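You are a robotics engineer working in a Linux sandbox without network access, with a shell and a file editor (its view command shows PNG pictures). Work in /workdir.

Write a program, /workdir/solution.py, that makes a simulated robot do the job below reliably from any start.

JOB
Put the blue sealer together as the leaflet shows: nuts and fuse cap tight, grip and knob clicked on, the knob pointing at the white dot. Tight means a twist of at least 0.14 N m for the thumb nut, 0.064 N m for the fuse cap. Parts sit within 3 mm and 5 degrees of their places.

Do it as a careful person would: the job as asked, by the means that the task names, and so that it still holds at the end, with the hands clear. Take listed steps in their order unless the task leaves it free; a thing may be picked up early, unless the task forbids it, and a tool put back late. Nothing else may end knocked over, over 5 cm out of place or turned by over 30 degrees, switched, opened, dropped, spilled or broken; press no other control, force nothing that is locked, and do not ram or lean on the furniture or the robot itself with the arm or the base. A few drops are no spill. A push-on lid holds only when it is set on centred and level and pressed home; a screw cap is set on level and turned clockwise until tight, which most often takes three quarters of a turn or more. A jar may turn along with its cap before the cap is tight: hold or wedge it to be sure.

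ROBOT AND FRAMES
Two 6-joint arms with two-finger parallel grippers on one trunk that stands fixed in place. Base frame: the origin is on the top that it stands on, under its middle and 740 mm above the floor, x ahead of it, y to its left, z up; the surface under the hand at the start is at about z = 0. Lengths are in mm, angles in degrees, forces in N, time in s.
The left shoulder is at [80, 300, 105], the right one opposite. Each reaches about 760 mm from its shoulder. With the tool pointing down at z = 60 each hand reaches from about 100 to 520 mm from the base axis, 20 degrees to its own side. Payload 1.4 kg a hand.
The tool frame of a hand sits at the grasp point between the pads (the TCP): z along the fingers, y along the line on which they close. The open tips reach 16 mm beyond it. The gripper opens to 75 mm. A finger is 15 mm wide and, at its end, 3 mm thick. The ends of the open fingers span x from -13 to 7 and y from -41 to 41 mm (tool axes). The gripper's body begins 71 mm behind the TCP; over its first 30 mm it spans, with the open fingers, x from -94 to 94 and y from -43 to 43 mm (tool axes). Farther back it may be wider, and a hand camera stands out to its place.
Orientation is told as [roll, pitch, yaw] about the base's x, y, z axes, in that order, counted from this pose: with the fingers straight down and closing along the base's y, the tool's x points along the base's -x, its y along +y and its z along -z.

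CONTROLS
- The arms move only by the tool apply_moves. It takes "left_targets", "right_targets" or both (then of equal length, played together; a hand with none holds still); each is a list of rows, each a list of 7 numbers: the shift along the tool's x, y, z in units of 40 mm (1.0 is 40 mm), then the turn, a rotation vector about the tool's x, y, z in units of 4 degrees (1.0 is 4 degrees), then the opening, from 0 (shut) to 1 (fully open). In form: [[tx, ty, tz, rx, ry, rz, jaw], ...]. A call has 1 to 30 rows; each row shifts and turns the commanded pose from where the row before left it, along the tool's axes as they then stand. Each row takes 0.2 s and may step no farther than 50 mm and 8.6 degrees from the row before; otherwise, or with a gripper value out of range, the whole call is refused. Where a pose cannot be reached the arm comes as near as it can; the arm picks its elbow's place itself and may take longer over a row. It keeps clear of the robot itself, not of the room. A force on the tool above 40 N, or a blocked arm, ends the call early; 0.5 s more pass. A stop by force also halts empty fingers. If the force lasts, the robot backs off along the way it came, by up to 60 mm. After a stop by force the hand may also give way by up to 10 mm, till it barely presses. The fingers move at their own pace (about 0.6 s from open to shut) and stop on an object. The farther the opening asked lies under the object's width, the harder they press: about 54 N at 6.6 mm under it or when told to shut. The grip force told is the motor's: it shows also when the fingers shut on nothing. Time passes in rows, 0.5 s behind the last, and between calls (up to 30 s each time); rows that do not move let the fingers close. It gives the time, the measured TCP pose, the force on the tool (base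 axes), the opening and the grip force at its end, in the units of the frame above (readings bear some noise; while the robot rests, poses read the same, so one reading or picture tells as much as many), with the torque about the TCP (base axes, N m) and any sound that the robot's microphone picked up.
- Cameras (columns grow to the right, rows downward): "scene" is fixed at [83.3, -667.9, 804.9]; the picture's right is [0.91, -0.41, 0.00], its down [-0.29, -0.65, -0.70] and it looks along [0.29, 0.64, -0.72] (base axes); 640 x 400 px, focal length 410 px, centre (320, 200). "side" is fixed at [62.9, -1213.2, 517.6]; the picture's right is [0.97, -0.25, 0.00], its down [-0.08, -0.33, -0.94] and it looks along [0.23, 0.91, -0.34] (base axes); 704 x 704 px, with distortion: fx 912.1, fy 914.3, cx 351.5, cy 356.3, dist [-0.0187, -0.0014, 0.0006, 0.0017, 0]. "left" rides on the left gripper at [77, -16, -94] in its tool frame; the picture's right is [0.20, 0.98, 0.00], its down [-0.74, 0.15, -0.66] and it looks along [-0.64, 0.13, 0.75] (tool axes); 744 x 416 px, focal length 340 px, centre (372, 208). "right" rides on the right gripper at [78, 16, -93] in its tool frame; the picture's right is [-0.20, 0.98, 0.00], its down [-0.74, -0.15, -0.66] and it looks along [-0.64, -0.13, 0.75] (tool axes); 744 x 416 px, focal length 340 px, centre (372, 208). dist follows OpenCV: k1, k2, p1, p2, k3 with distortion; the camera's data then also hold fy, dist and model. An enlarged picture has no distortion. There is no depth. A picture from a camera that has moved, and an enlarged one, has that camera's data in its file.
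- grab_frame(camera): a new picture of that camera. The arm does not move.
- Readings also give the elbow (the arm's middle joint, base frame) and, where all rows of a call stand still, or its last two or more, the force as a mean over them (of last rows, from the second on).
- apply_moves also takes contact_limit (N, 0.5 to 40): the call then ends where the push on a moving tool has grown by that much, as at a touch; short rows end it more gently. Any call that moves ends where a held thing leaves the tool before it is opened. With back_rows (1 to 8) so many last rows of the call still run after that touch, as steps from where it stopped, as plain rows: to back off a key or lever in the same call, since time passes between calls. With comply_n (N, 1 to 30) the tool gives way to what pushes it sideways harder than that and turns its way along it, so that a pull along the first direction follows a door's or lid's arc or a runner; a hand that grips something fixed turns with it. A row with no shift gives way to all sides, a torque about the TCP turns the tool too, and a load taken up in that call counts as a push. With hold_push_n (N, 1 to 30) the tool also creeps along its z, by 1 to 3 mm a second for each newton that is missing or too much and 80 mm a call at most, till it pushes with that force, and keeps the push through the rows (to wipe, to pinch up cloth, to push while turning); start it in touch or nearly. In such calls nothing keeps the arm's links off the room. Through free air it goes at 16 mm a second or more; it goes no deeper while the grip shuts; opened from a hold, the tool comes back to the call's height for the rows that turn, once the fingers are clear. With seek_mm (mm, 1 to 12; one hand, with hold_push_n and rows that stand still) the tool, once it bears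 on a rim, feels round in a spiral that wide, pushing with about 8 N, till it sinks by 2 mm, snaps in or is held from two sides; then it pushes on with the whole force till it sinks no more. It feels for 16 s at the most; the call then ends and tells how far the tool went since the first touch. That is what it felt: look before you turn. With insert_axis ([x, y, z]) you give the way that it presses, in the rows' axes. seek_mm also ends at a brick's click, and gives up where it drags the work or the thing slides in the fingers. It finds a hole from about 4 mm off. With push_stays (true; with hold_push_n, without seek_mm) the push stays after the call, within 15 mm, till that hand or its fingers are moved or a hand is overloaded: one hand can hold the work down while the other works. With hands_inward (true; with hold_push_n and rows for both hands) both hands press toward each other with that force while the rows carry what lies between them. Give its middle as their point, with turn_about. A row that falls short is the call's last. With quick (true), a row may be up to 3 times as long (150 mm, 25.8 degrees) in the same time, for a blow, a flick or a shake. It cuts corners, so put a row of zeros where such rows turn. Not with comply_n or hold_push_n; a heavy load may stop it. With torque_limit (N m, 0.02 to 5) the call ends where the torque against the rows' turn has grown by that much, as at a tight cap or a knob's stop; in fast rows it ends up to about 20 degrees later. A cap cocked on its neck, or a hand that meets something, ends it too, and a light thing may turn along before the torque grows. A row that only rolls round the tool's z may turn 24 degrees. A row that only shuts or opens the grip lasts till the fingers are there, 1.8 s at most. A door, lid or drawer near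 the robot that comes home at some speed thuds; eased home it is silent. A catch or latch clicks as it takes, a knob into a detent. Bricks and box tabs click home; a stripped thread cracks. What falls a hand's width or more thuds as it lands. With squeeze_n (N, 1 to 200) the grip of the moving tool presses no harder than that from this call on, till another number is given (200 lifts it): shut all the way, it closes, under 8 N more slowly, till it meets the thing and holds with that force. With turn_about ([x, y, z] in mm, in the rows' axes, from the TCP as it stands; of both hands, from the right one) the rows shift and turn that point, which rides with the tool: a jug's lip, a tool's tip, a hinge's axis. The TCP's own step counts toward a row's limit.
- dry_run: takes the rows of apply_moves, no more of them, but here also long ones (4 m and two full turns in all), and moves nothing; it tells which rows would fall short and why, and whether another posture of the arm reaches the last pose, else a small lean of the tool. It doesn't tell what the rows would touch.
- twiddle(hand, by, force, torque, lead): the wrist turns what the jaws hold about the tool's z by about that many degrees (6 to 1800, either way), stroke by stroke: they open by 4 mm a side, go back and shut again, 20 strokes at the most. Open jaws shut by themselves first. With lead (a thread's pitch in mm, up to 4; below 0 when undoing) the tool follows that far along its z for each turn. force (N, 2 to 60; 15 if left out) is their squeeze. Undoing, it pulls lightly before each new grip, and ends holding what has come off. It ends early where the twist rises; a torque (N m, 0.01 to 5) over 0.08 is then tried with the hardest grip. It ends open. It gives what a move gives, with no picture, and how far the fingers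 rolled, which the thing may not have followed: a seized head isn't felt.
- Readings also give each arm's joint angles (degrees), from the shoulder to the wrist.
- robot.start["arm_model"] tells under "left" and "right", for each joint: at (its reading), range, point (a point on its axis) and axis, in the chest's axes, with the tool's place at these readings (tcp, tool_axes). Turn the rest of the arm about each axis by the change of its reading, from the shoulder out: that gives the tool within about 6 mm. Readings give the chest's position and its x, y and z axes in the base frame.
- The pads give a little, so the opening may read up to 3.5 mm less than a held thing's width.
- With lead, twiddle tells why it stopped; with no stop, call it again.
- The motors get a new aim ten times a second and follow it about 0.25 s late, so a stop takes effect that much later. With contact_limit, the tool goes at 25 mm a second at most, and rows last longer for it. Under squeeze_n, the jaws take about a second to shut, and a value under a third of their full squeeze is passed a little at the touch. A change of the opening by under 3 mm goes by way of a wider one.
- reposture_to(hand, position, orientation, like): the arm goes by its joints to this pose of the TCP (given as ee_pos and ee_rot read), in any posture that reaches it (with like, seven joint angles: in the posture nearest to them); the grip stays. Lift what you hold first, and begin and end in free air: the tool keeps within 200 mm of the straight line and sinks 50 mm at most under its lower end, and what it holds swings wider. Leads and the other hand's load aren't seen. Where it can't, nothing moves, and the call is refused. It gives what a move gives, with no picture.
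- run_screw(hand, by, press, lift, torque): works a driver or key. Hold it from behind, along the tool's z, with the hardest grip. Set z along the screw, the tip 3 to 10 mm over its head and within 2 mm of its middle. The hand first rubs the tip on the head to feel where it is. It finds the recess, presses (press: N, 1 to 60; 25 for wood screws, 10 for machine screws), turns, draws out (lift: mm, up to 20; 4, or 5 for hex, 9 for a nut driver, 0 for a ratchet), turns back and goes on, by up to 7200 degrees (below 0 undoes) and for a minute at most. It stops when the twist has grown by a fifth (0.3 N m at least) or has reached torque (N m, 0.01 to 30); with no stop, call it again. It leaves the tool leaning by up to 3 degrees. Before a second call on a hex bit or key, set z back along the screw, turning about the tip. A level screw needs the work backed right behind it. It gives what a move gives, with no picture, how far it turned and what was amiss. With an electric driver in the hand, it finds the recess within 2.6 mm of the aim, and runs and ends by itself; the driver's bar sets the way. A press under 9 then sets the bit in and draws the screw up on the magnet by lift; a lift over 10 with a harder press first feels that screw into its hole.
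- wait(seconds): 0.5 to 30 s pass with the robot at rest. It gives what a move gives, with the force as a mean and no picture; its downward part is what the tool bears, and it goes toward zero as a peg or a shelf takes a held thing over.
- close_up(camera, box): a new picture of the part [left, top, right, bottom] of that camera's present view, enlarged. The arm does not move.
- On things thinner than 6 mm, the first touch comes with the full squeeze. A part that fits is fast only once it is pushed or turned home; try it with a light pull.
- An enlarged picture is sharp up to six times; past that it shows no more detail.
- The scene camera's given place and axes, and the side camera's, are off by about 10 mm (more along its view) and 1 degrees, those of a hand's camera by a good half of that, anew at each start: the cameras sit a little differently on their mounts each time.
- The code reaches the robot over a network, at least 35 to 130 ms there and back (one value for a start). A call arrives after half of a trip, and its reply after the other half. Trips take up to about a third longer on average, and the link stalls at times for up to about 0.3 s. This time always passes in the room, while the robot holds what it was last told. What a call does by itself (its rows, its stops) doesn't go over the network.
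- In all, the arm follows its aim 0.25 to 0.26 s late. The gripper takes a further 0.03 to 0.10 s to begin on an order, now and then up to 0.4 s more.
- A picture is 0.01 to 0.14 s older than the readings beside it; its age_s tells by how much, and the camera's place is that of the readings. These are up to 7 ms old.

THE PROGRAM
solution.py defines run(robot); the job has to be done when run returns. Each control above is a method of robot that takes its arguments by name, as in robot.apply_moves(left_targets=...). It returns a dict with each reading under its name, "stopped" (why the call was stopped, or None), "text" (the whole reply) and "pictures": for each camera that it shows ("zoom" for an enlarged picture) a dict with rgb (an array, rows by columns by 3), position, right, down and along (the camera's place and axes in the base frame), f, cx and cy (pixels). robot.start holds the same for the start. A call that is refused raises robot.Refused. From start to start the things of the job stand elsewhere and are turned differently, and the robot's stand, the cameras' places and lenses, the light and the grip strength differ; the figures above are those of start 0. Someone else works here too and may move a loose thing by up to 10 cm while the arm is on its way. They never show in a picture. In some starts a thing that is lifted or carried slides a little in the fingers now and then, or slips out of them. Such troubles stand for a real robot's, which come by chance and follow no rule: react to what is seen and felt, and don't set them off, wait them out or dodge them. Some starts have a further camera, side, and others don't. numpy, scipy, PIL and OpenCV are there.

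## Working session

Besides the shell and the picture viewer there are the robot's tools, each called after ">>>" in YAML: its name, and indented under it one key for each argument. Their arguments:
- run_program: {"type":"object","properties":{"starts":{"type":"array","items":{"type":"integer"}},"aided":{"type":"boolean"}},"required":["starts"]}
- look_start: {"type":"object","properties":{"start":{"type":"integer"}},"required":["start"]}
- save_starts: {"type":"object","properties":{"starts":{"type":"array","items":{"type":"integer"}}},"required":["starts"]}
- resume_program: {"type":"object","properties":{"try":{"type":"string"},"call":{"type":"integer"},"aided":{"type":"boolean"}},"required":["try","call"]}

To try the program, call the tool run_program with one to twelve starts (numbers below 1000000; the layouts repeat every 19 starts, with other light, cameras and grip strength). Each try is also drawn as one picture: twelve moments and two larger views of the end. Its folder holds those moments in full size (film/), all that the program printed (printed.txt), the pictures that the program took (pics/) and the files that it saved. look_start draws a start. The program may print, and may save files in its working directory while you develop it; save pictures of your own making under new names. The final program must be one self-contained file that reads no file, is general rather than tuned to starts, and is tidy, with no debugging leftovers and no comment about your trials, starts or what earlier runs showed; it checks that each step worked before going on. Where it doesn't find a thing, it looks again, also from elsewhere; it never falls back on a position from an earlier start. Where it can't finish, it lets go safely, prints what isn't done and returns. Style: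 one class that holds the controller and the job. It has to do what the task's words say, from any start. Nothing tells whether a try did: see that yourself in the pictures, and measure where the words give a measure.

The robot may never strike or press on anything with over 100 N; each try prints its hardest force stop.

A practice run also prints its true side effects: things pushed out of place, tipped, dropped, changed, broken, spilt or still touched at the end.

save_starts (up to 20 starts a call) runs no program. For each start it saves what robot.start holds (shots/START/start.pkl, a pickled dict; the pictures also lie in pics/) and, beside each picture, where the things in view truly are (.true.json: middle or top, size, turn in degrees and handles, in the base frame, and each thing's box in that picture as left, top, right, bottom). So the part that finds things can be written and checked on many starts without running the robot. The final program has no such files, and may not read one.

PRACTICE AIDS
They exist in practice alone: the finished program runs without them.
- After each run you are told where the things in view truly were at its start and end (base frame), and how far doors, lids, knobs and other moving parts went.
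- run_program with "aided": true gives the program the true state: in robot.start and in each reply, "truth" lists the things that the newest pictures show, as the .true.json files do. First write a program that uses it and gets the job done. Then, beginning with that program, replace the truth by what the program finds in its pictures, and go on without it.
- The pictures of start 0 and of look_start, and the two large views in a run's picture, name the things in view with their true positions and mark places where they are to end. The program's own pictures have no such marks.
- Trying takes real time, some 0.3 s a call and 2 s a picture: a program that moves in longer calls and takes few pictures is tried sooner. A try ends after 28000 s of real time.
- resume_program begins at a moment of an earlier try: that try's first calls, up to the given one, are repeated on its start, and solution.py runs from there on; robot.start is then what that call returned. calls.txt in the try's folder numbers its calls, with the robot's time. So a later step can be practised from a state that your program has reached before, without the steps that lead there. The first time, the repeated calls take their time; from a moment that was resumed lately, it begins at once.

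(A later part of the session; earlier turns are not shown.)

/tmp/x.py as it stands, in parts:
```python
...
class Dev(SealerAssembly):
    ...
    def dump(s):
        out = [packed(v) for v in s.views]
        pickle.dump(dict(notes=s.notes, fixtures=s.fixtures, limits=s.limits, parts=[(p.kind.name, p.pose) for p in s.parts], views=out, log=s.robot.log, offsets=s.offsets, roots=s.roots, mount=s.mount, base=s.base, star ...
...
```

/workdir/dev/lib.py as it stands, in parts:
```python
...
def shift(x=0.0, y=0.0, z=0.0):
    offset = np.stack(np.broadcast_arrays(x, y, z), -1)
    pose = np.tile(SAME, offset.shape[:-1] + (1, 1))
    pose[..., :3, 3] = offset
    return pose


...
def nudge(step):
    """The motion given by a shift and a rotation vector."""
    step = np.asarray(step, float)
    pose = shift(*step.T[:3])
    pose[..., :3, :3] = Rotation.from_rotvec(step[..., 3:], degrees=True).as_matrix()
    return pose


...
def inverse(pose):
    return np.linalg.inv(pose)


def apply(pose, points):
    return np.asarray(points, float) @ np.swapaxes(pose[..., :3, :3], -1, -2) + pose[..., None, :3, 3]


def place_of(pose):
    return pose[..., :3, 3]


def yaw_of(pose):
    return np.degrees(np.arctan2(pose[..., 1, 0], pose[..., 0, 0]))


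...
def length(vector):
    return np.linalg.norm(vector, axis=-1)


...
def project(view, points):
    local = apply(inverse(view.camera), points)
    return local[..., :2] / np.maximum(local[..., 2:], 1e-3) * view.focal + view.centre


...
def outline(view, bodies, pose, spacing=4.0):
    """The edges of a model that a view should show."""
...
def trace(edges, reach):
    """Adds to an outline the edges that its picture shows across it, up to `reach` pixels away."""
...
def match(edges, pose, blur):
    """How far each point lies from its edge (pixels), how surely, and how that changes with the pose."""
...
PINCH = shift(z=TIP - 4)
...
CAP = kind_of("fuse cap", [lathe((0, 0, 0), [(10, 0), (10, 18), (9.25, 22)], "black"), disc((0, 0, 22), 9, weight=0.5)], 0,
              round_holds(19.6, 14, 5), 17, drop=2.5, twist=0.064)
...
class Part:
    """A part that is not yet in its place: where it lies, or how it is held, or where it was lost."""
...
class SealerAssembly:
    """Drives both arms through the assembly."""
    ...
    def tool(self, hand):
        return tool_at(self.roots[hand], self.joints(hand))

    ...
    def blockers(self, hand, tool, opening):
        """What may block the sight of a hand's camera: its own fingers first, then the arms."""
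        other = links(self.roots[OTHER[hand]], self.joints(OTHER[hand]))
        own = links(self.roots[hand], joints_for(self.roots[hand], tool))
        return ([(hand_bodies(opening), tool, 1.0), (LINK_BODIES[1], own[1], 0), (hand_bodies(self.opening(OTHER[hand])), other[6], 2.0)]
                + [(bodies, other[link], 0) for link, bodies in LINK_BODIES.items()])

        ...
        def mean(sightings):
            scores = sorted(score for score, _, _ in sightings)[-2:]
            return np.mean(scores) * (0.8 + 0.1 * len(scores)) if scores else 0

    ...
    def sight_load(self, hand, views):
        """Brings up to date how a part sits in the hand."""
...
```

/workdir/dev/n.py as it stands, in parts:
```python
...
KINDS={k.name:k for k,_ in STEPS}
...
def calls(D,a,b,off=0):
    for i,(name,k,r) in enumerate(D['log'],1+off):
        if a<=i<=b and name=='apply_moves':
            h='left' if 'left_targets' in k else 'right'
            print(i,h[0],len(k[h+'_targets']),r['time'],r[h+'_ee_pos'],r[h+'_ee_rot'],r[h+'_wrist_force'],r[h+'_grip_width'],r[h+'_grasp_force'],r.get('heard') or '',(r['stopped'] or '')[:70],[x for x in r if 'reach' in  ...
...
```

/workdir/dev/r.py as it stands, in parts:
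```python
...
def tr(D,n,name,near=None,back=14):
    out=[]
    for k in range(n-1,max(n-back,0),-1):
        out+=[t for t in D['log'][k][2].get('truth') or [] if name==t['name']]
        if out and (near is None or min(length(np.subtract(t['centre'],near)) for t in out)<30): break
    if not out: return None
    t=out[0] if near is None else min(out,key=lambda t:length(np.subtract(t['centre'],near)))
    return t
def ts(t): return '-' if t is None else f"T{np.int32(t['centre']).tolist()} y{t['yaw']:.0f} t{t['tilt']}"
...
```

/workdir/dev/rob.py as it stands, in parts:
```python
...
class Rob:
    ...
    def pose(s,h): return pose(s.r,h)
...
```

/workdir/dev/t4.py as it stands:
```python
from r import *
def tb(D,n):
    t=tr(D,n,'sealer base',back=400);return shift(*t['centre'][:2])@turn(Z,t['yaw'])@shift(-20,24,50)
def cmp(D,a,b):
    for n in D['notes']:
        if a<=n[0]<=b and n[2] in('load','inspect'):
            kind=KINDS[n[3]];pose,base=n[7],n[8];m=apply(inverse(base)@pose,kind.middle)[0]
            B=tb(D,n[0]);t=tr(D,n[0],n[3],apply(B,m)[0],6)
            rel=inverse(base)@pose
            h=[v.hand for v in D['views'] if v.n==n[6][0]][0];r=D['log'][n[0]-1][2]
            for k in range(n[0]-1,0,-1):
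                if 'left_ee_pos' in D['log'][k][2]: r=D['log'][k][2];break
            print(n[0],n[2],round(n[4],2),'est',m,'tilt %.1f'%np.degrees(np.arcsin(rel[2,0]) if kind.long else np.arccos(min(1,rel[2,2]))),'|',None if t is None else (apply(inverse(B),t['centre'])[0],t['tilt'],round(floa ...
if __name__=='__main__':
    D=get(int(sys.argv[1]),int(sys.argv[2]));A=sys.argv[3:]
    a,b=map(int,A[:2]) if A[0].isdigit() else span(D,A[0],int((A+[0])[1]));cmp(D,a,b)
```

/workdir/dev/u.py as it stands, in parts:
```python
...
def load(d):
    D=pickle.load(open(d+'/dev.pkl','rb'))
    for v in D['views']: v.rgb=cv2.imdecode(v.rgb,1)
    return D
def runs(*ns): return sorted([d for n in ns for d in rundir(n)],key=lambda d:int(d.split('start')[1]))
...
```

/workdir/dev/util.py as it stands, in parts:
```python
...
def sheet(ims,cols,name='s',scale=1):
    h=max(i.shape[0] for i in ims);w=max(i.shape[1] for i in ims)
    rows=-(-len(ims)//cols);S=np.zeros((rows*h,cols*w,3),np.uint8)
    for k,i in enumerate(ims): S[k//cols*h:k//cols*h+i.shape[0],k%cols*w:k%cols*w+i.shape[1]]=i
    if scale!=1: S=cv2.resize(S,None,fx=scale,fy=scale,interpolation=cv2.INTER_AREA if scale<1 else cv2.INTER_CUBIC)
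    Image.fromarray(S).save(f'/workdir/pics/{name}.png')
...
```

```bash
cd /workdir/dev; export OMP_NUM_THREADS=1; cat > t5.py <<'E'
from t4 import *
for run in (19,20,21):
  for d in runs(run):
    D=pickle.load(open(d+'/dev.pkl','rb'))
    rows=[]
    for n in D['notes']:
        if n[2] in('load','inspect') and n[3]=='pressure arm':
            rel=inverse(n[8])@n[7];h=apply(rel,(132,0,11))[0]-(145,0,27.7)
            if h[2]<27: rows.append(f"{'I' if n[2]=='inspect' else ''}({h[0]:.1f},{h[1]:.1f},{h[2]:.1f})")
    if rows: print(run,sno(d),' '.join(rows))
D=get(21,17);last=None
for k,(nm,kk,r) in enumerate(D['log']):
    for t in r.get('truth') or []:
        if t['name']=='sealer base' and ts(t)!=last: last=ts(t);print(k,r.get('time'),last)
calls(D,421,474)
E
python t5.py | cut -c1-250
```

```text
20 5 (-0.9,-0.3,25.4) (-1.3,0.1,23.2) (-1.6,0.2,22.8) (-1.3,0.3,23.6) (-0.4,-0.9,24.9) (5.2,1.4,14.5) (-1.8,2.6,15.7) (-4.8,1.8,13.2) (-1.1,-0.5,26.5) (-0.9,0.2,13.7) (3.2,1.0,15.8) (-4.0,1.6,14.1)
21 0 (0.1,-0.1,24.6) (-0.1,0.5,14.5) (0.0,0.5,0.1) I(-0.8,0.1,-6.5) I(-0.4,-1.1,-0.5) I(-0.2,-1.3,-1.7) I(0.3,1.8,2.3)
21 2 (0.9,1.4,26.9) (-0.2,0.5,25.2) (-0.2,-0.8,13.3) (0.9,-0.7,4.1) (0.2,-0.9,1.3) I(-0.0,-0.0,-0.4) I(-0.1,-0.2,1.5)
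21 3 (0.1,-2.7,26.6) (-0.1,4.7,22.9) (0.1,1.3,13.3) (-0.6,0.8,0.2) I(0.5,0.5,0.5) I(-0.2,0.6,-2.6)
21 5 (0.2,-0.3,24.3) (-0.2,-0.2,13.8) (-0.1,-0.6,2.9) (0.1,0.3,0.1) I(0.2,-0.1,0.0) I(-0.3,0.2,-1.8)
21 9 (299.3,-74.4,-0.5) I(2.0,1.5,3.5)
21 10 (-0.4,-0.6,25.3) (-0.2,0.5,13.5) (-0.2,-0.4,2.3) I(0.2,-0.2,1.0) I(1.7,0.2,1.2) I(1.5,0.1,1.4) I(1.5,-0.8,1.9)
21 15 I(-10.1,-1.9,7.3)
21 16 (1.1,-1.1,23.5) (-0.4,-0.1,24.6) (1.0,-0.3,17.8) (0.4,0.2,8.1) (0.4,1.1,1.4) I(0.6,0.8,0.2) I(0.5,0.2,-3.3)
21 17 (-1.0,1.7,24.8) (0.1,0.2,24.0) (-0.5,0.6,14.9) (-0.4,0.6,8.0) (-0.3,0.8,7.3) (2.2,0.4,1.7) (2.0,0.7,2.2) I(2.6,0.3,2.0) I(2.8,0.2,0.8) (2.7,-0.3,0.8) (3.8,2.4,0.4) (0.9,1.7,0.6) (-0.3,2.0,0.2) I(0.7,5.1,1.9)
0 0.9 T[382, 138, 45] y-81 t0
265 437.0 T[383, 138, 45] y-81 t0
421 r 11 622.3 [198.7, -298.7, 259.2] [0.4, -39.9, -0.1] [-0.1, 0.6, 0.7] 75.2 0.2   
422 l 14 626.1 [382.9, 150.8, 201.4] [-24.5, -10.0, 1.1] [-0.7, 0.8, -1.9] 74.5 0.0   
423 r 16 630.6 [430.5, -29.0, 208.4] [-20.9, -31.9, 124.0] [-2.2, -0.8, -1.3] 75.2 0.0   
424 l 1 631.4 [383.2, 150.1, 201.9] [-24.5, -10.2, 1.0] [-0.3, -0.2, -1.7] 74.5 0.0   
429 r 17 640.1 [198.7, -297.0, 260.0] [0.8, -40.0, 0.8] [-0.6, -0.7, 1.1] 75.2 0.0   
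430 l 11 643.0 [399.6, 172.6, 155.6] [0.2, -12.0, -81.9] [0.2, -0.6, 0.1] 67.4 0.1   
432 l 3 644.5 [404.0, 174.7, 137.5] [-0.2, -11.7, -84.3] [-1.5, 0.7, -1.3] 41.7 0.1   
433 l 5 646.2 [405.6, 174.3, 128.5] [-0.2, -11.4, -84.2] [-1.0, -0.1, 0.2] 41.7 0.1   
434 l 5 647.8 [408.3, 173.4, 130.6] [0.0, -11.9, -84.9] [0.1, 0.5, 0.1] 41.7 0.1   
435 l 10 650.5 [409.4, 170.0, 108.2] [-0.2, -11.7, -84.7] [0.2, 0.1, -0.8] 41.7 0.1   
436 l 1 651.5 [408.7, 170.0, 107.7] [-0.3, -11.4, -84.6] [-1.6, 0.5, 0.4] 27.7 58.9   
437 r 11 654.7 [329.1, 39.1, 223.1] [-8.9, -41.6, 62.3] [-0.1, -1.2, -0.1] 75.2 0.0   
442 l 4 658.1 [407.2, 170.1, 108.1] [0.7, -11.5, -84.1] [1.6, -0.4, 2.2] 27.7 59.2   
447 l 4 661.1 [407.4, 171.5, 108.1] [0.9, -11.7, -83.9] [1.9, -2.3, 1.2] 27.7 59.1   
448 l 29 667.6 [404.9, 173.5, 107.7] [0.3, -11.4, -82.9] [-1.0, -0.1, -0.8] 27.7 58.9   
453 l 2 670.0 [403.6, 172.4, 107.5] [-0.1, -11.5, -82.4] [-0.3, 0.6, 0.6] 27.7 58.5   
454 l 29 676.4 [403.7, 174.8, 107.9] [0.1, -11.3, -82.5] [-1.2, 0.6, 0.2] 27.7 59.1   
459 l 1 678.8 [403.3, 173.9, 107.5] [-0.1, -11.4, -82.5] [-1.4, 1.9, 0.1] 27.7 58.7   
460 l 1 679.8 [402.2, 174.1, 104.4] [-0.9, -11.2, -82.3] [-1.8, 0.1, -0.5] 36.7 0.0   
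461 l 5 681.5 [401.5, 177.9, 117.2] [-1.1, -10.9, -82.6] [-1.2, 0.0, -0.6] 36.7 0.1   
462 l 3 682.7 [400.4, 182.1, 143.7] [-1.2, -10.7, -82.9] [-1.6, 0.1, -0.8] 36.7 0.0   
463 l 1 683.8 [400.5, 182.1, 143.7] [-1.2, -10.7, -82.9] [-0.1, 0.7, -0.3] 75.2 0.0   
468 r 11 688.4 [198.2, -299.7, 259.5] [0.3, -39.9, 0.2] [0.7, 0.7, 0.1] 75.2 0.1   
469 l 12 691.8 [405.4, 230.8, 174.1] [-6.4, -14.8, 0.5] [0.7, 0.1, 0.9] 75.2 0.1   
470 r 14 695.6 [324.4, 4.0, 183.0] [-14.0, -24.3, 102.9] [-0.6, -1.2, -0.7] 75.2 0.1   
471 l 1 696.5 [405.3, 231.3, 174.3] [-6.4, -14.8, 0.6] [1.2, -0.5, 1.3] 75.2 0.2   
```

```bash
cd /workdir/dev; export OMP_NUM_THREADS=1; cat g.py; python n.py 21 2 cap | cut -c1-150 | grep -v load | head -60
```

```text
from r import *
def exams(run,starts):
    for i in starts:
        D=get(run,i);V={v.n:v for v in D['views']};G={n[0]:n for n in D['notes'] if n[2]=='guess'}
        for n in D['notes']:
            if n[2]=='examined' and n[0] in G: yield i,D,n,G[n[0]],[V[k] for k in n[5]],tr(D,n[0],n[3],n[7])
if __name__=='__main__':
    want={(13,132),(15,181),(15,214),(10,239),(10,551),(10,518),(15,390),(8,150)};ims=[]
    for i,D,n,g,V,t in exams(21,[8,10,13,15]):
        if (i,n[0]) in want: ims+=[overlay(v,[(KINDS[n[3]].bodies,n[6])]) for v in V];print(i,n[0],n[3])
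    sheet(ims,4,'s',.55)
207 259 examined fuse cap [0.84] [ 307.1 -265.8   11.9] [-0.  0.  1.]
207 259 plan fuse cap right 1.79 True False 0.94 False
209 262 before fuse cap 0.72 [ 3.8 -1.5 -3.   0.2  0.1  2. ] 209
   arr | 1.2
213 269 table -0.27 -2.27
   arr | 1.2
217 275 gripped fuse cap 19.0 [ 0.2 -0.1  0.2  0.  -0.1  0. ]
    miss [36.3  2. ] [-2.  -0.3 36.3  0.2 -2.6 -0.2]
   arr | 0.6
    miss [21.   1.8] [-0.9 -1.5 21.   0.2 -1.6 -0.3]
   arr | 2.0 0.5
    miss [21.2  1.5] [ 1.5 -0.1 21.2  0.4 -1.4 -0.2]
   arr | 1.1 1.8 4.6 5.0 2.0 0.7
    miss [17.9  1.5] [-1.5  0.1 17.9  0.1  3.9  0.2]
    miss [14.5 10.4] [10.4 -0.2 14.5  0.  -1.6  0.1]
    miss [13.5  1.1] [ 0.4 -1.  13.5 -0.3 -1.2  0. ]
    miss [13.   2.1] [ 2.1  0.  13.   0.2 -1.1 -0.1]
   arr | 1.5 1.7 1.7 0.8
    miss [19.6  3.2] [ 0.4 -3.2 19.6  0.2  0.1 -0.2]
   arr | 0.8 0.9
    miss [21.  1.] [ 1.  -0.2 21.   0.3 -0.3 -0. ]
    miss [12.8  2.5] [ 2.5  0.3 12.8 -0.3 -0.7  0.1]
    miss [12.7  3.1] [ 3.1  0.4 12.7 -0.2 -1.6  0.1]
    miss [13.1  1.3] [ 1.3 -0.5 13.1 -0.2 -0.8 -0. ]
    miss [13.   1.9] [ 1.8 -0.7 13.   0.3 -0.6 -0. ]
   arr | 1.5 1.1 0.9
    miss [19.3  2.3] [-1.  -2.  19.3  0.3 -0.1 -0.2]
   arr | 0.5
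    miss [20.3  0.9] [ 0.9 -0.3 20.3 -0.   0.2  0.2]
    miss [12.5  3.3] [ 3.3  0.4 12.5 -0.1 -0.4 -0.1]
    miss [12.5  3.7] [ 3.7  0.4 12.5  0.1 -1.8 -0. ]
    miss [12.9  2.7] [ 2.7 -0.5 12.9  0.1 -1.1 -0. ]
    miss [12.4  4.1] [ 4.1 -0.1 12.4 -0.1 -1.3 -0. ]
336 397 setback Setback('the fuse cap does not go in')
346 416 examined fuse cap [0.62] [184.2  60.6   9.8] [-0. -0.  1.]
346 416 plan fuse cap left 1.11 True False 1.0 False
348 419 before fuse cap 0.76 [-0.1  3.5 -1.6  0.1 -0.1 -1.4] 348
   arr | 4.2 1.1
353 429 table 7.97 -2.94
   arr | 0.9
357 435 gripped fuse cap 18.8 [-0.1  0.  -0.1  0.  -0.2  0.2]
    miss [32.4  9.3] [ 8.5 -3.9 32.4 -0.5 -5.5 -1.2]
   arr | 5.9 1.2 1.2 0.7
    miss [18.3  0.1] [ 0.1  0.  18.3  0.  -1.6 -0.1]
    miss [7.3 0.3] [ 0.  -0.3  7.3  0.1  1.2  0. ]
    miss [3.8 0. ] [-0.   0.   3.8 -0.1 -1.   0.4]
392 465 inspect fuse cap 0.64 [-0.3 -0.   1.9 -0.7  2.1 -0.9] [0.64, 0.68]
392 465 strokes left 33 [1.1 1.1]
397 474 inspect fuse cap 0.52 [ 0.2 -0.3  1.3  0.8  0.5 -2.9] [0.31]
   arr | 5.2 1.7 0.5
405 490 stroke 32 0.02 19.2 [-0.1  2.9 13.8]
409 500 stroke 32 0.04 18.5 [-0.2  2.6 13.2]
413 509 stroke 31 -0.06 19.3 [-0.8  2.2 13. ] eft hand): the torque grew by the amount
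429 528 tight [0.0, 0.1, 0.13, 0.07, 0.09, 0.11, 0.11, 0.09, 0.13, 0.12, 0.15, 0.14, 0.17, 0.26]
433 533 done fuse cap
```

```bash
cd /workdir/dev; export OMP_NUM_THREADS=1; cat > mkset.py <<'E'
# collects (kind, view, fitted pose, score, what, truth) of runs into one pickle
from r import *
out=[]
for run in map(int,sys.argv[1:]):
  for d in runs(run):
    D=pickle.load(open(d+'/dev.pkl','rb'));V={v.n:v for v in D['views']};G={n[0]:n for n in D['notes'] if n[2]=='guess'}
    for n in D['notes']:
        if n[2]=='examined': views,pose,score=[V[k] for k in n[5]],n[6],max(n[4])
        elif n[2]=='before': views,pose,score=[V[n[6]]],n[7],n[4]
        elif n[2] in('load','inspect') : views,pose,score=[V[k] for k in n[6][1::2]],n[7],n[4]
        else: continue
        m=apply(pose,KINDS[n[3]].middle)[0];t=tr(D,n[0],n[3],m)
        out.append(dict(run=run,start=sno(d),n=n[0],what=n[2] if n[0] not in G else 'fallen',kind=n[3],views=views,pose=pose,score=score,truth=t,guess=G[n[0]][4] if n[0] in G else None,base=G[n[0]][6] if n[0] in G else None,
            off=np.inf if t is None else length(m-t['centre'])))
pickle.dump(out,open('/workdir/dev/set.pkl','wb'));print(len(out))
E
python mkset.py 21 && cat > ds.py <<'E'
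from r import *
S=pickle.load(open('/workdir/dev/set.pkl','rb'))
def dec(v):
    w=SimpleNamespace(**vars(v));w.rgb=cv2.imdecode(v.rgb,1) if v.rgb.ndim<3 else v.rgb;return w
def crop(v,kind,pose,size=300,marks=True,gamma=.6):
    v=dec(v);c=project(v,apply(pose,kind.middle))[0];r=0.62*length(kind.high-kind.low)*v.focal/length(place_of(v.camera)-place_of(pose));k=size/2/r
    M=np.float32([[k,0,size/2-k*c[0]],[0,k,size/2-k*c[1]]]);im=cv2.warpAffine((255*(v.rgb/255)**gamma).astype(np.uint8),M,(size,size),flags=cv2.INTER_CUBIC)
    if marks:
        o=outline(v,kind.bodies,pose,5/k)
        if len(o.points):
            g,s,_=match(trace(o,3),pose,0.8)
            for p,w in zip(o.pixels,s):
                q=(M@np.r_[p,1]).round().astype(int)
                if (q>=0).all(): im[q[1]:q[1]+2,q[0]:q[0]+2]=(0,255,0) if w>.5 else (255,0,0)
    return im
def label(im,t): cv2.putText(im,t,(2,12),0,.42,(255,255,0),1);return im
E
cat > t5.py <<'E'
from ds import *
import collections
print(collections.Counter((e['kind'],e['what']) for e in S))
ims=[]
for name in('palm grip','fuse cap'):
    E=[e for e in S if e['kind']==name and e['off']<25 and e['what'] in('before','fallen','inspect')]
    for e in E[::max(1,len(E)//12)][:12]: ims.append(label(crop(e['views'][-1],KINDS[name],e['pose']),f"{e['start']} {e['n']} {e['what']} {e['score']:.2f}"))
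sheet(ims,6,'s',1)
E
python t5.py
```

```text
767
Counter({('hinge pin', 'load'): 99, ('fuse cap', 'load'): 75, ('strip cover', 'load'): 62, ('pressure arm', 'load'): 44, ('fuse', 'load'): 31, ('timer knob', 'load'): 25, ('palm grip', 'load'): 22, ('pressure arm', 'inspect'): 21, ('thumb nut', 'load'): 18, ('strip cover', 'before'): 17, ('insulating bar', 'load'): 17, ('strip cover', 'examined'): 15, ('fuse cap', 'inspect'): 15, ('hinge pin', 'before'): 15, ('hinge pin', 'fallen'): 15, ('fuse cap', 'before'): 14, ('pressure arm', 'examined'): 14, ('pressure arm', 'before'): 14, ('timer knob', 'before'): 13, ('hinge pin', 'examined'): 12, ('palm grip', 'before'): 12, ('thumb nut', 'examined'): 12, ('thumb nut', 'before'): 12, ('strip cover', 'inspect'): 11, ('fuse cap', 'examined'): 11, ('fuse', 'before'): 10, ('timer knob', 'examined'): 9, ('palm grip', 'examined'): 9, ('timer knob', 'fallen'): 9, ('thumb nut', 'inspect'): 8, ('fuse', 'examined'): 7, ('clamp strip', 'load'): 7, ('timer knob', 'inspect'): 6, ('heating element', 'fallen'): 6, ('clamp strip', 'before'): 6, ('fuse', 'fallen'): 6, ('fuse', 'inspect'): 5, ('palm grip', 'inspect'): 5, ('hinge pin', 'inspect'): 5, ('insulating bar', 'before'): 5, ('heating element', 'before'): 5, ('heating element', 'load'): 5, ('clamp strip', 'examined'): 5, ('pressure arm', 'fallen'): 5, ('strip cover', 'fallen'): 4, ('palm grip', 'fallen'): 3, ('insulating bar', 'fallen'): 3, ('clamp strip', 'fallen'): 3, ('clamp strip', 'inspect'): 3, ('fuse cap', 'fallen'): 3, ('insulating bar', 'examined'): 2, ('insulating bar', 'inspect'): 2, ('heating element', 'examined'): 2, ('heating element', 'inspect'): 2, ('thumb nut', 'fallen'): 1})
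```

View /workdir/pics/s.png

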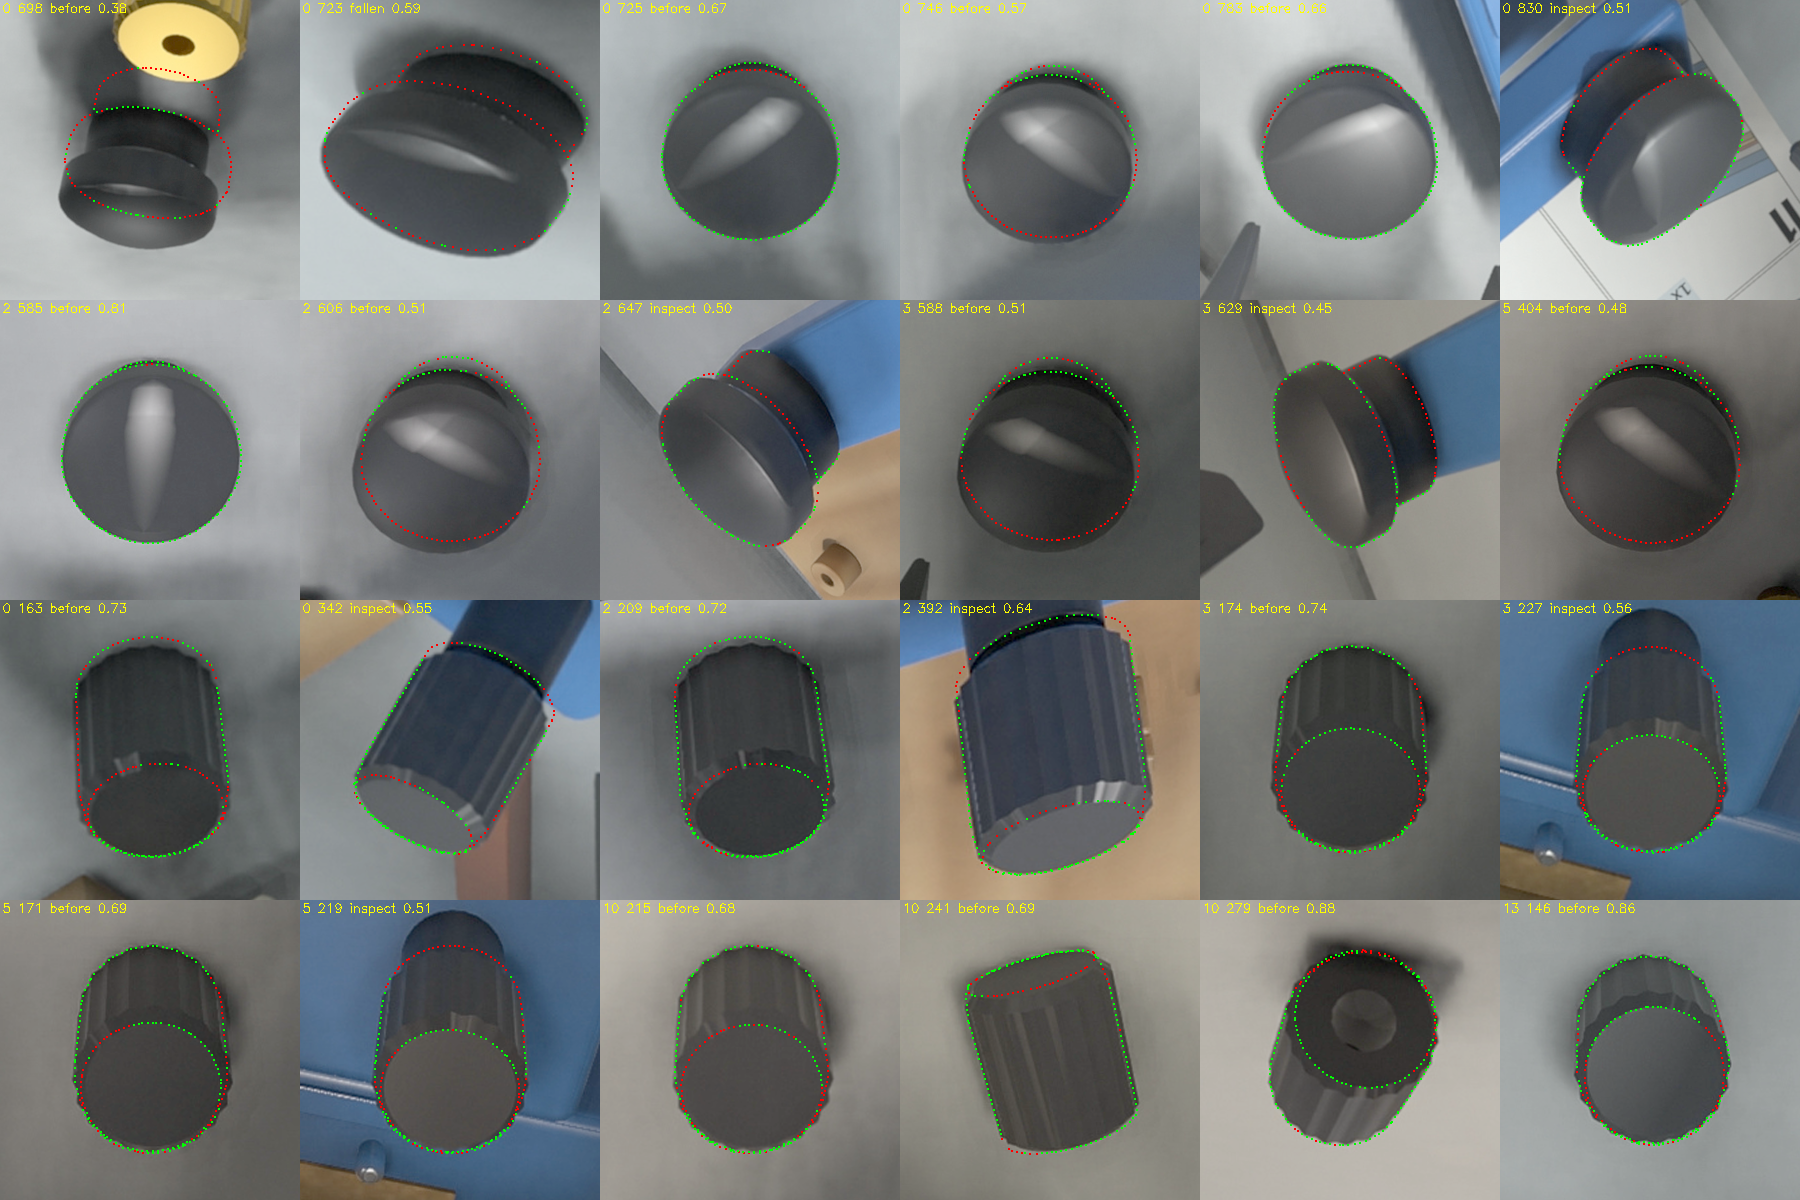

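```bash
cd /workdir/dev; export OMP_NUM_THREADS=1; python t4.py 21 2 cap | cut -c1-140 | sed -n 4,24p; cat > t5.py <<'E'
from ds import *
ims=[]
E=[e for e in S if e['kind']=='fuse cap' and e['start']==2 and e['what']=='load']
for e in [E[i] for i in (1,5,6,8,9,14,15,16,18)]:
    for v in e['views']: ims.append(label(crop(v,CAP,e['pose']@shift(z=-12),300,False),f"{e['start']} {e['n']} {e['what']} {e['score']:.2f}"))
sheet(ims,6,'s',1)
E
python t5.py
```

```text
246 load 0.53 est [-57.4 -62.4  44.1] tilt 3.9 | (array([-59. , -61.9,  44. ]), 2, -155.0) F [0.7 0.5 0.9]
251 load 0.49 est [-66.7 -56.8  40.7] tilt 1.6 | (array([-64.4, -58.5,  43. ]), 3, -155.0) F [-2.7  1.4  2.6]
257 load 0.55 est [-57.7 -61.   39.7] tilt 1.2 | (array([-54.8, -63.4,  43. ]), 2, -155.0) F [ 1.7 -2.3  0.6]
263 load 0.57 est [-59.6 -61.   39.2] tilt 1.2 | (array([-55.7, -63.5,  42. ]), 2, -155.0) F [ 1.6 -0.9  1.1]
272 load 0.58 est [-56.8 -59.   45.8] tilt 0.3 | (array([-52.9, -62.2,  49. ]), 1, -155.0) F [ 0.1 -0.5  0.2]
278 load 0.59 est [-58.7 -61.4  47.2] tilt 0.4 | (array([-55.6, -64.5,  51. ]), 1, -155.0) F [ 0.4 -0.7  0.8]
283 load 0.57 est [-60.2 -61.1  39. ] tilt 0.8 | (array([-56.7, -63.6,  42. ]), 2, -155.0) F [-2.   1.8  3.2]
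288 load 0.56 est [-60.6 -61.   38.9] tilt 1.7 | (array([-56.7, -63.6,  42. ]), 3, -155.0) F [-1.7  1.2  3. ]
294 load 0.56 est [-58.7 -61.1  39.3] tilt 0.8 | (array([-55.7, -63.5,  43. ]), 2, -155.0) F [ 2.1 -0.6  0.4]
300 load 0.55 est [-59.1 -60.5  39.2] tilt 0.7 | (array([-55.7, -63.5,  43. ]), 1, -155.0) F [ 3.  -0.5  0. ]
308 load 0.57 est [-56.  -60.7  45.5] tilt 0.3 | (array([-52.8, -63.2,  49. ]), 1, -155.0) F [-0.9  0.7  0. ]
313 load 0.57 est [-58.6 -61.3  46.5] tilt 0.2 | (array([-54.6, -64.4,  51. ]), 1, -154.0) F [-1.1  0.1 -0.3]
318 load 0.55 est [-61.  -60.8  38.7] tilt 0.4 | (array([-56.7, -63.6,  42. ]), 1, -155.0) F [-2.4  2.4  4.2]
323 load 0.56 est [-61.1 -60.7  38.7] tilt 1.8 | (array([-56.7, -63.6,  42. ]), 3, -155.0) F [-0.7 -0.4  3.3]
329 load 0.56 est [-59.9 -60.3  39.1] tilt 1.1 | (array([-55.7, -63.5,  43. ]), 2, -155.0) F [ 2.  -0.9 -0.7]
335 load 0.57 est [-61.3 -60.   38.7] tilt 1.3 | (array([-56.9, -62.7,  42. ]), 2, -155.0) F [ 1.5 -0.6  0.3]
365 load 0.63 est [-54.2 -54.6  58.6] tilt 5.6 | (array([-55. , -53.4,  58. ]), 1, -95.0) F [-1.6 -2.5 -1.1]
373 load 0.49 est [-58.  -62.2  44.5] tilt 1.6 | (array([-58.1, -60.8,  44. ]), 6, -93.0) F [0.5 0.2 0.7]
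378 load 0.51 est [-57.7 -61.7  33.5] tilt 1.2 | (array([-58.2, -59.8,  33. ]), 7, -93.0) F [ 0.3 -0.6 -0.6]
383 load 0.46 est [-58.  -62.2  30. ] tilt 1.0 | (array([-59.1, -60.9,  29. ]), 0, -94.0) F [0.6 1.7 3. ]
392 inspect 0.64 est [-58.1 -61.9  28.1] tilt 2.2 | (array([-59.1, -60.9,  29. ]), 0, -95.0) F [-0.1  0.3 -0.9]
```

View /workdir/pics/s.png

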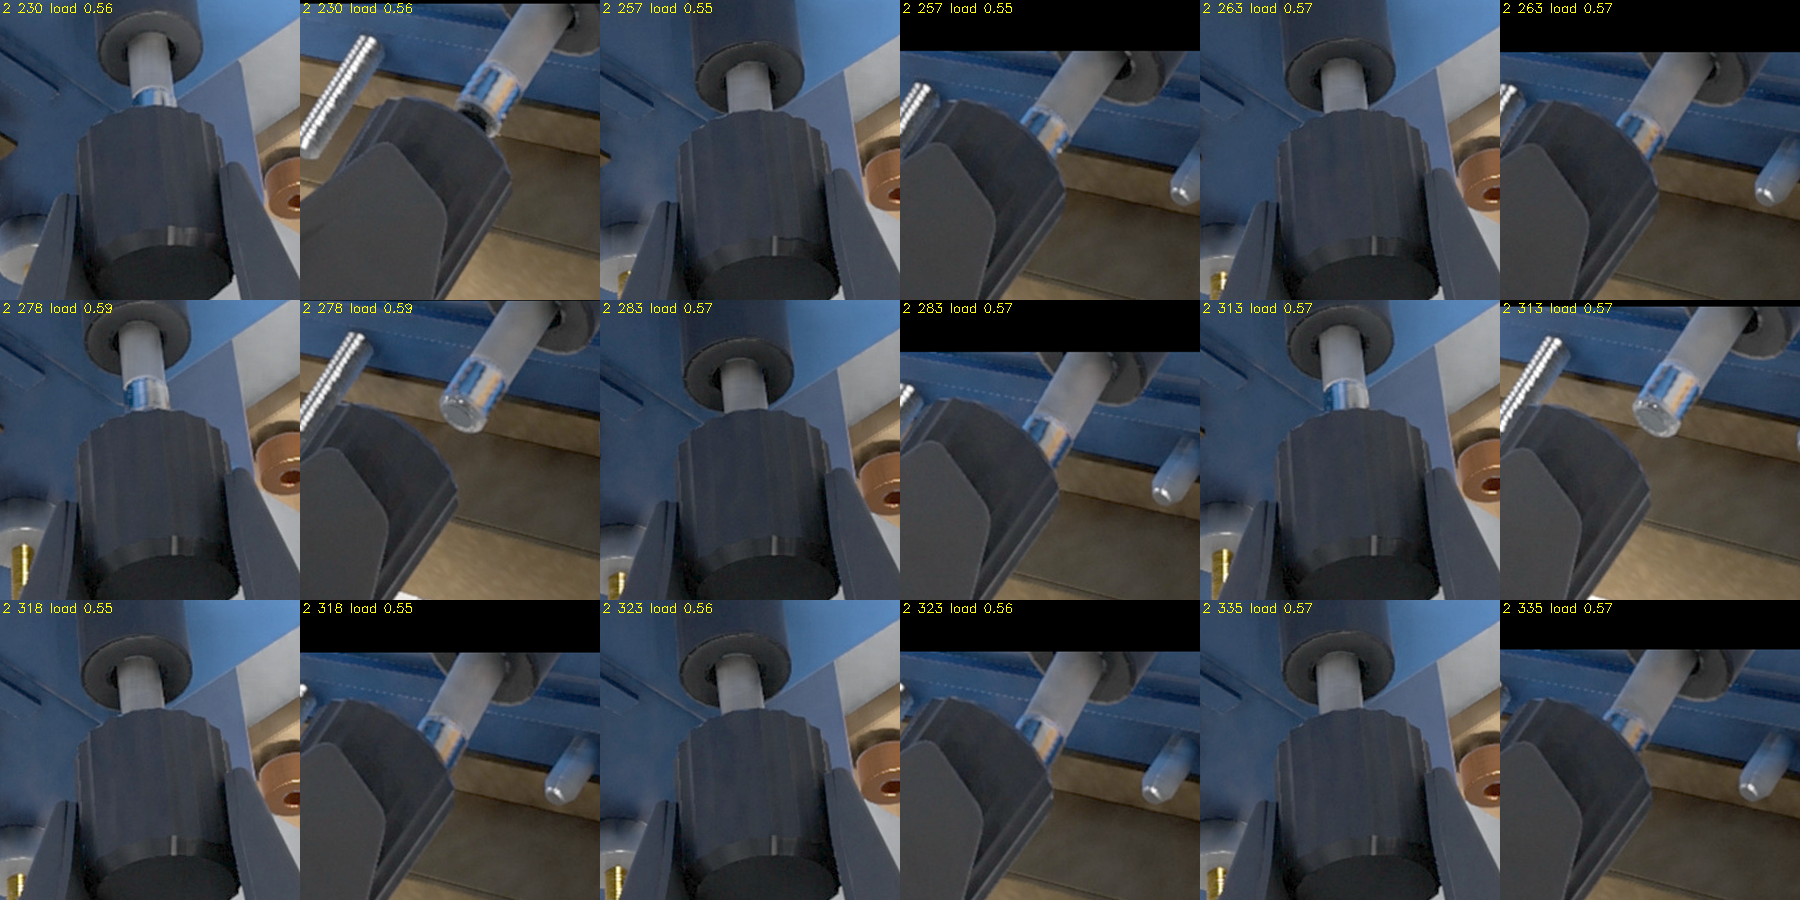

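```bash
cd /workdir/dev; export OMP_NUM_THREADS=1; cp -r ../src src_021; cat > mkseq.py <<'E'
# sequences of in-hand sightings with truth
from t4 import *
out=[]
for run in map(int,sys.argv[1:]):
  for d in runs(run):
    D=pickle.load(open(d+'/dev.pkl','rb'));V={v.n:v for v in D['views']};seq=None;skip=False
    for n in D['notes']:
        if n[2]=='passing': skip=True
        if n[2]=='gripped': seq=dict(run=run,start=sno(d),kind=n[3],items=[],width=n[4]);out.append(seq)
        if n[2] in('load','inspect'):
            if skip: skip=False;continue
            kind=KINDS[n[3]];pose,base=n[7],n[8];views=[V[k] for k in n[6]];tool=views[0].blockers[0][1];pinch=tool@PINCH
            try: B=tb(D,n[0])
            except Exception: continue
            m=apply(inverse(base)@pose,kind.middle)[0];t=tr(D,n[0],n[3],apply(B,m)[0],6)
            it=dict(n=n[0],views=views,tool=tool,base=base,pose=pose,score=n[4],truth=None if t is None else apply(inverse(B),t['centre'])[0],tilt=t and t['tilt'],yaw=t and t['yaw']-yaw_of(B))
            if n[2]=='load':
                it['guess']=inverse(pinch@nudge(n[5])@inverse(pinch))@pose;seq['items'].append(it)
            else: it['place']=pose@inverse(nudge(n[5]));out.append(dict(run=run,start=sno(d),kind=n[3],items=[],inspect=it))
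out=[s for s in out if s['items'] or 'inspect' in s]
pickle.dump(out,open('/workdir/dev/seq.pkl','wb'));print(len(out))
E
python mkseq.py 20 21; cat > sq.py <<'E'
from r import *
Q=pickle.load(open('/workdir/dev/seq.pkl','rb'))
def dec(v):
    w=SimpleNamespace(**vars(v));w.rgb=cv2.imdecode(v.rgb,1) if v.rgb.ndim<3 else v.rgb;return w
def err(kind,it,pose): return np.full(3,np.nan) if it['truth'] is None else apply(inverse(it['base'])@pose,kind.middle)[0]-it['truth']
def replay(q):
    kind=SimpleNamespace(**vars(KINDS[q['kind']]));first=inverse(q['items'][0]['tool'])@q['items'][0]['guess'];real=KINDS[q['kind']];keep=real.squared
    s=SealerAssembly.__new__(SealerAssembly);part=Part(real,in_hand=first,grasp=0);part.gripped=first;s.load={'left':part};res=[]
    real.squared=inverse(first)[None]
    for it in q['items']:
        s.tool=lambda hand:it['tool'];s.base=it['base'];sc=[];s.note=lambda *w:sc.append(w[2])
        s.sight_load('left',[dec(v) for v in it['views']]);res.append((it['tool']@part.in_hand,sc[0] if sc else 0))
    real.squared=keep;return res
if __name__=='__main__':
    old='old' in sys.argv;verbose='v' in sys.argv;tot={}
    for q in Q:
        if not q['items'] or not any(a in q['kind'] for a in sys.argv[1].split(',')) : continue
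        kind=KINDS[q['kind']];res=[(it['pose'],it['score']) for it in q['items']] if old else replay(q)
        E=np.array([err(kind,it,p) for it,(p,_) in zip(q['items'],res)]);g=err(kind,q['items'][0],q['items'][0]['guess'])
        H=np.array([apply(inverse(it['tool'])@p,kind.middle)[0] for it,(p,_) in zip(q['items'],res)])
        tot.setdefault(q['kind'],[]).extend(length(E))
        if verbose or np.nanmax(length(E))>2.8: print(q['run'],q['start'],q['kind'][:9],q['items'][0]['n'],'g',g,'med',np.nanmedian(E,0),'max %.1f'%np.nanmax(length(E)),'sd',H.std(0),'n',len(E),'sc %.2f'%np.mean([s for _,s in res]))
    for k,e in tot.items(): print(k,len(e),'med %.2f 90%% %.2f >2.5: %d'%(np.nanmedian(e),np.nanpercentile(e,90),(np.array(e)>2.5).sum()))
E
python sq.py '' old 2>&1 | grep -v Warn | cut -c1-170
```

```text
146
21 0 hinge pin 455 g [ 0.6 -1.2  0.2] med [0.2 2.1 0.3] max 5.3 sd [1.  0.3 2.8] n 20 sc 0.74
21 0 hinge pin 598 g [ 0.6  0.5 -0.6] med [ 0.7  1.9 -0.1] max 4.8 sd [0.7 0.2 2.2] n 13 sc 0.73
21 2 fuse cap 225 g [ 0.6 -1.4 -0.3] med [-3.3  2.5 -3.3] max 6.8 sd [1.6 0.4 2.5] n 19 sc 0.56
21 2 hinge pin 511 g [ 0.7 -0.5 -6.3] med [ 0.6  1.1 -0.3] max 2.8 sd [0.8 0.3 0.5] n 9 sc 0.66
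21 3 fuse 69 g [4.3 0.7 0.1] med [-0.3 -0.1  1.4] max 6.1 sd [1.4 0.3 2.1] n 5 sc 0.67
21 3 hinge pin 355 g [-0.4 -4.8 -1.4] med [ -1.1   3.  -15.5] max 20.7 sd [2.8 0.5 4.6] n 25 sc 0.44
21 5 timer kno 139 g [ 2.1 -2.2  0.3] med [-1.2 -0.4  0.9] max 2.8 sd [0.9 0.1 1.1] n 4 sc 0.58
21 10 palm grip 570 g [ 6.1 -6.  -0.2] med [ 5.3 -5.3  4.9] max 12.0 sd [1.8 0.4 3.9] n 6 sc 0.28
21 16 fuse 80 g [ 0.   0.7 -0.4] med [-0.7  0.9  0.3] max 5.9 sd [2.7 0.4 0.6] n 11 sc 0.67
strip cover 62 med 0.64 90% 0.92 >2.5: 0
fuse 31 med 1.22 90% 5.13 >2.5: 6
timer knob 23 med 0.98 90% 1.51 >2.5: 1
fuse cap 74 med 1.62 90% 5.74 >2.5: 16
pressure arm 43 med 0.86 90% 1.70 >2.5: 0
hinge pin 99 med 2.15 90% 15.90 >2.5: 42
palm grip 22 med 1.66 90% 10.01 >2.5: 6
insulating bar 17 med 0.73 90% 1.01 >2.5: 0
thumb nut 18 med 0.67 90% 1.28 >2.5: 0
clamp strip 7 med 0.64 90% 0.74 >2.5: 0
heating element 3 med 0.98 90% 1.13 >2.5: 0
```

```bash
cd /workdir/dev; export OMP_NUM_THREADS=1; cat > t5.py <<'E'
from sq import *
from ds import crop,label
ims=[]
for run,st,name,n0,idx in [(21,3,'hinge pin',355,(0,1,3)),(21,3,'fuse',69,(0,1,3)),(21,16,'fuse',80,(0,3,6)),(21,0,'hinge pin',455,(4,5,6))]:
    q=[q for q in Q if q['items'] and (q['run'],q['start'],q['kind'],q['items'][0]['n'])==(run,st,name,n0)][0]
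    print([err(KINDS[name],it,it['pose']).round(1).tolist() for it in q['items'][:8]])
    for i in idx:
        it=q['items'][i]
        for v in it['views'][1::2]: ims.append(label(crop(v,KINDS[name],it['pose']),f"{st} {it['n']} {it['score']:.2f}"))
sheet(ims,6,'s',1)
E
python t5.py
```

```text
[[-0.4, 2.1, 0.1], [-1.8, 2.4, -4.2], [-1.6, 3.0, -10.1], [-1.5, 8.6, -16.6], [-1.1, 10.8, -15.5], [-1.3, 10.9, -16.4], [-1.4, 11.4, -16.0], [-0.4, 11.8, -16.2]]
[[1.9, 0.5, -5.8], [-0.3, -0.1, 1.4], [-0.6, -0.6, 1.6], [-0.7, -0.1, 1.5], [0.2, -0.2, 1.2]]
[[-0.3, 1.5, 0.4], [-0.3, 1.0, -0.1], [-0.7, 0.5, -0.4], [-1.4, -4.8, 0.9], [-1.5, -4.8, 1.2], [-1.3, -5.7, 1.2], [-1.2, -5.6, 1.0], [0.0, 1.2, -0.2]]
[[0.3, 0.0, -0.3], [1.0, 2.4, -0.8], [0.9, 2.2, -0.5], [0.3, 1.9, -0.1], [-0.3, 2.2, -0.7], [-1.1, 2.4, 3.4], [-0.4, 2.0, 3.7], [-0.1, 1.9, 3.6]]
```

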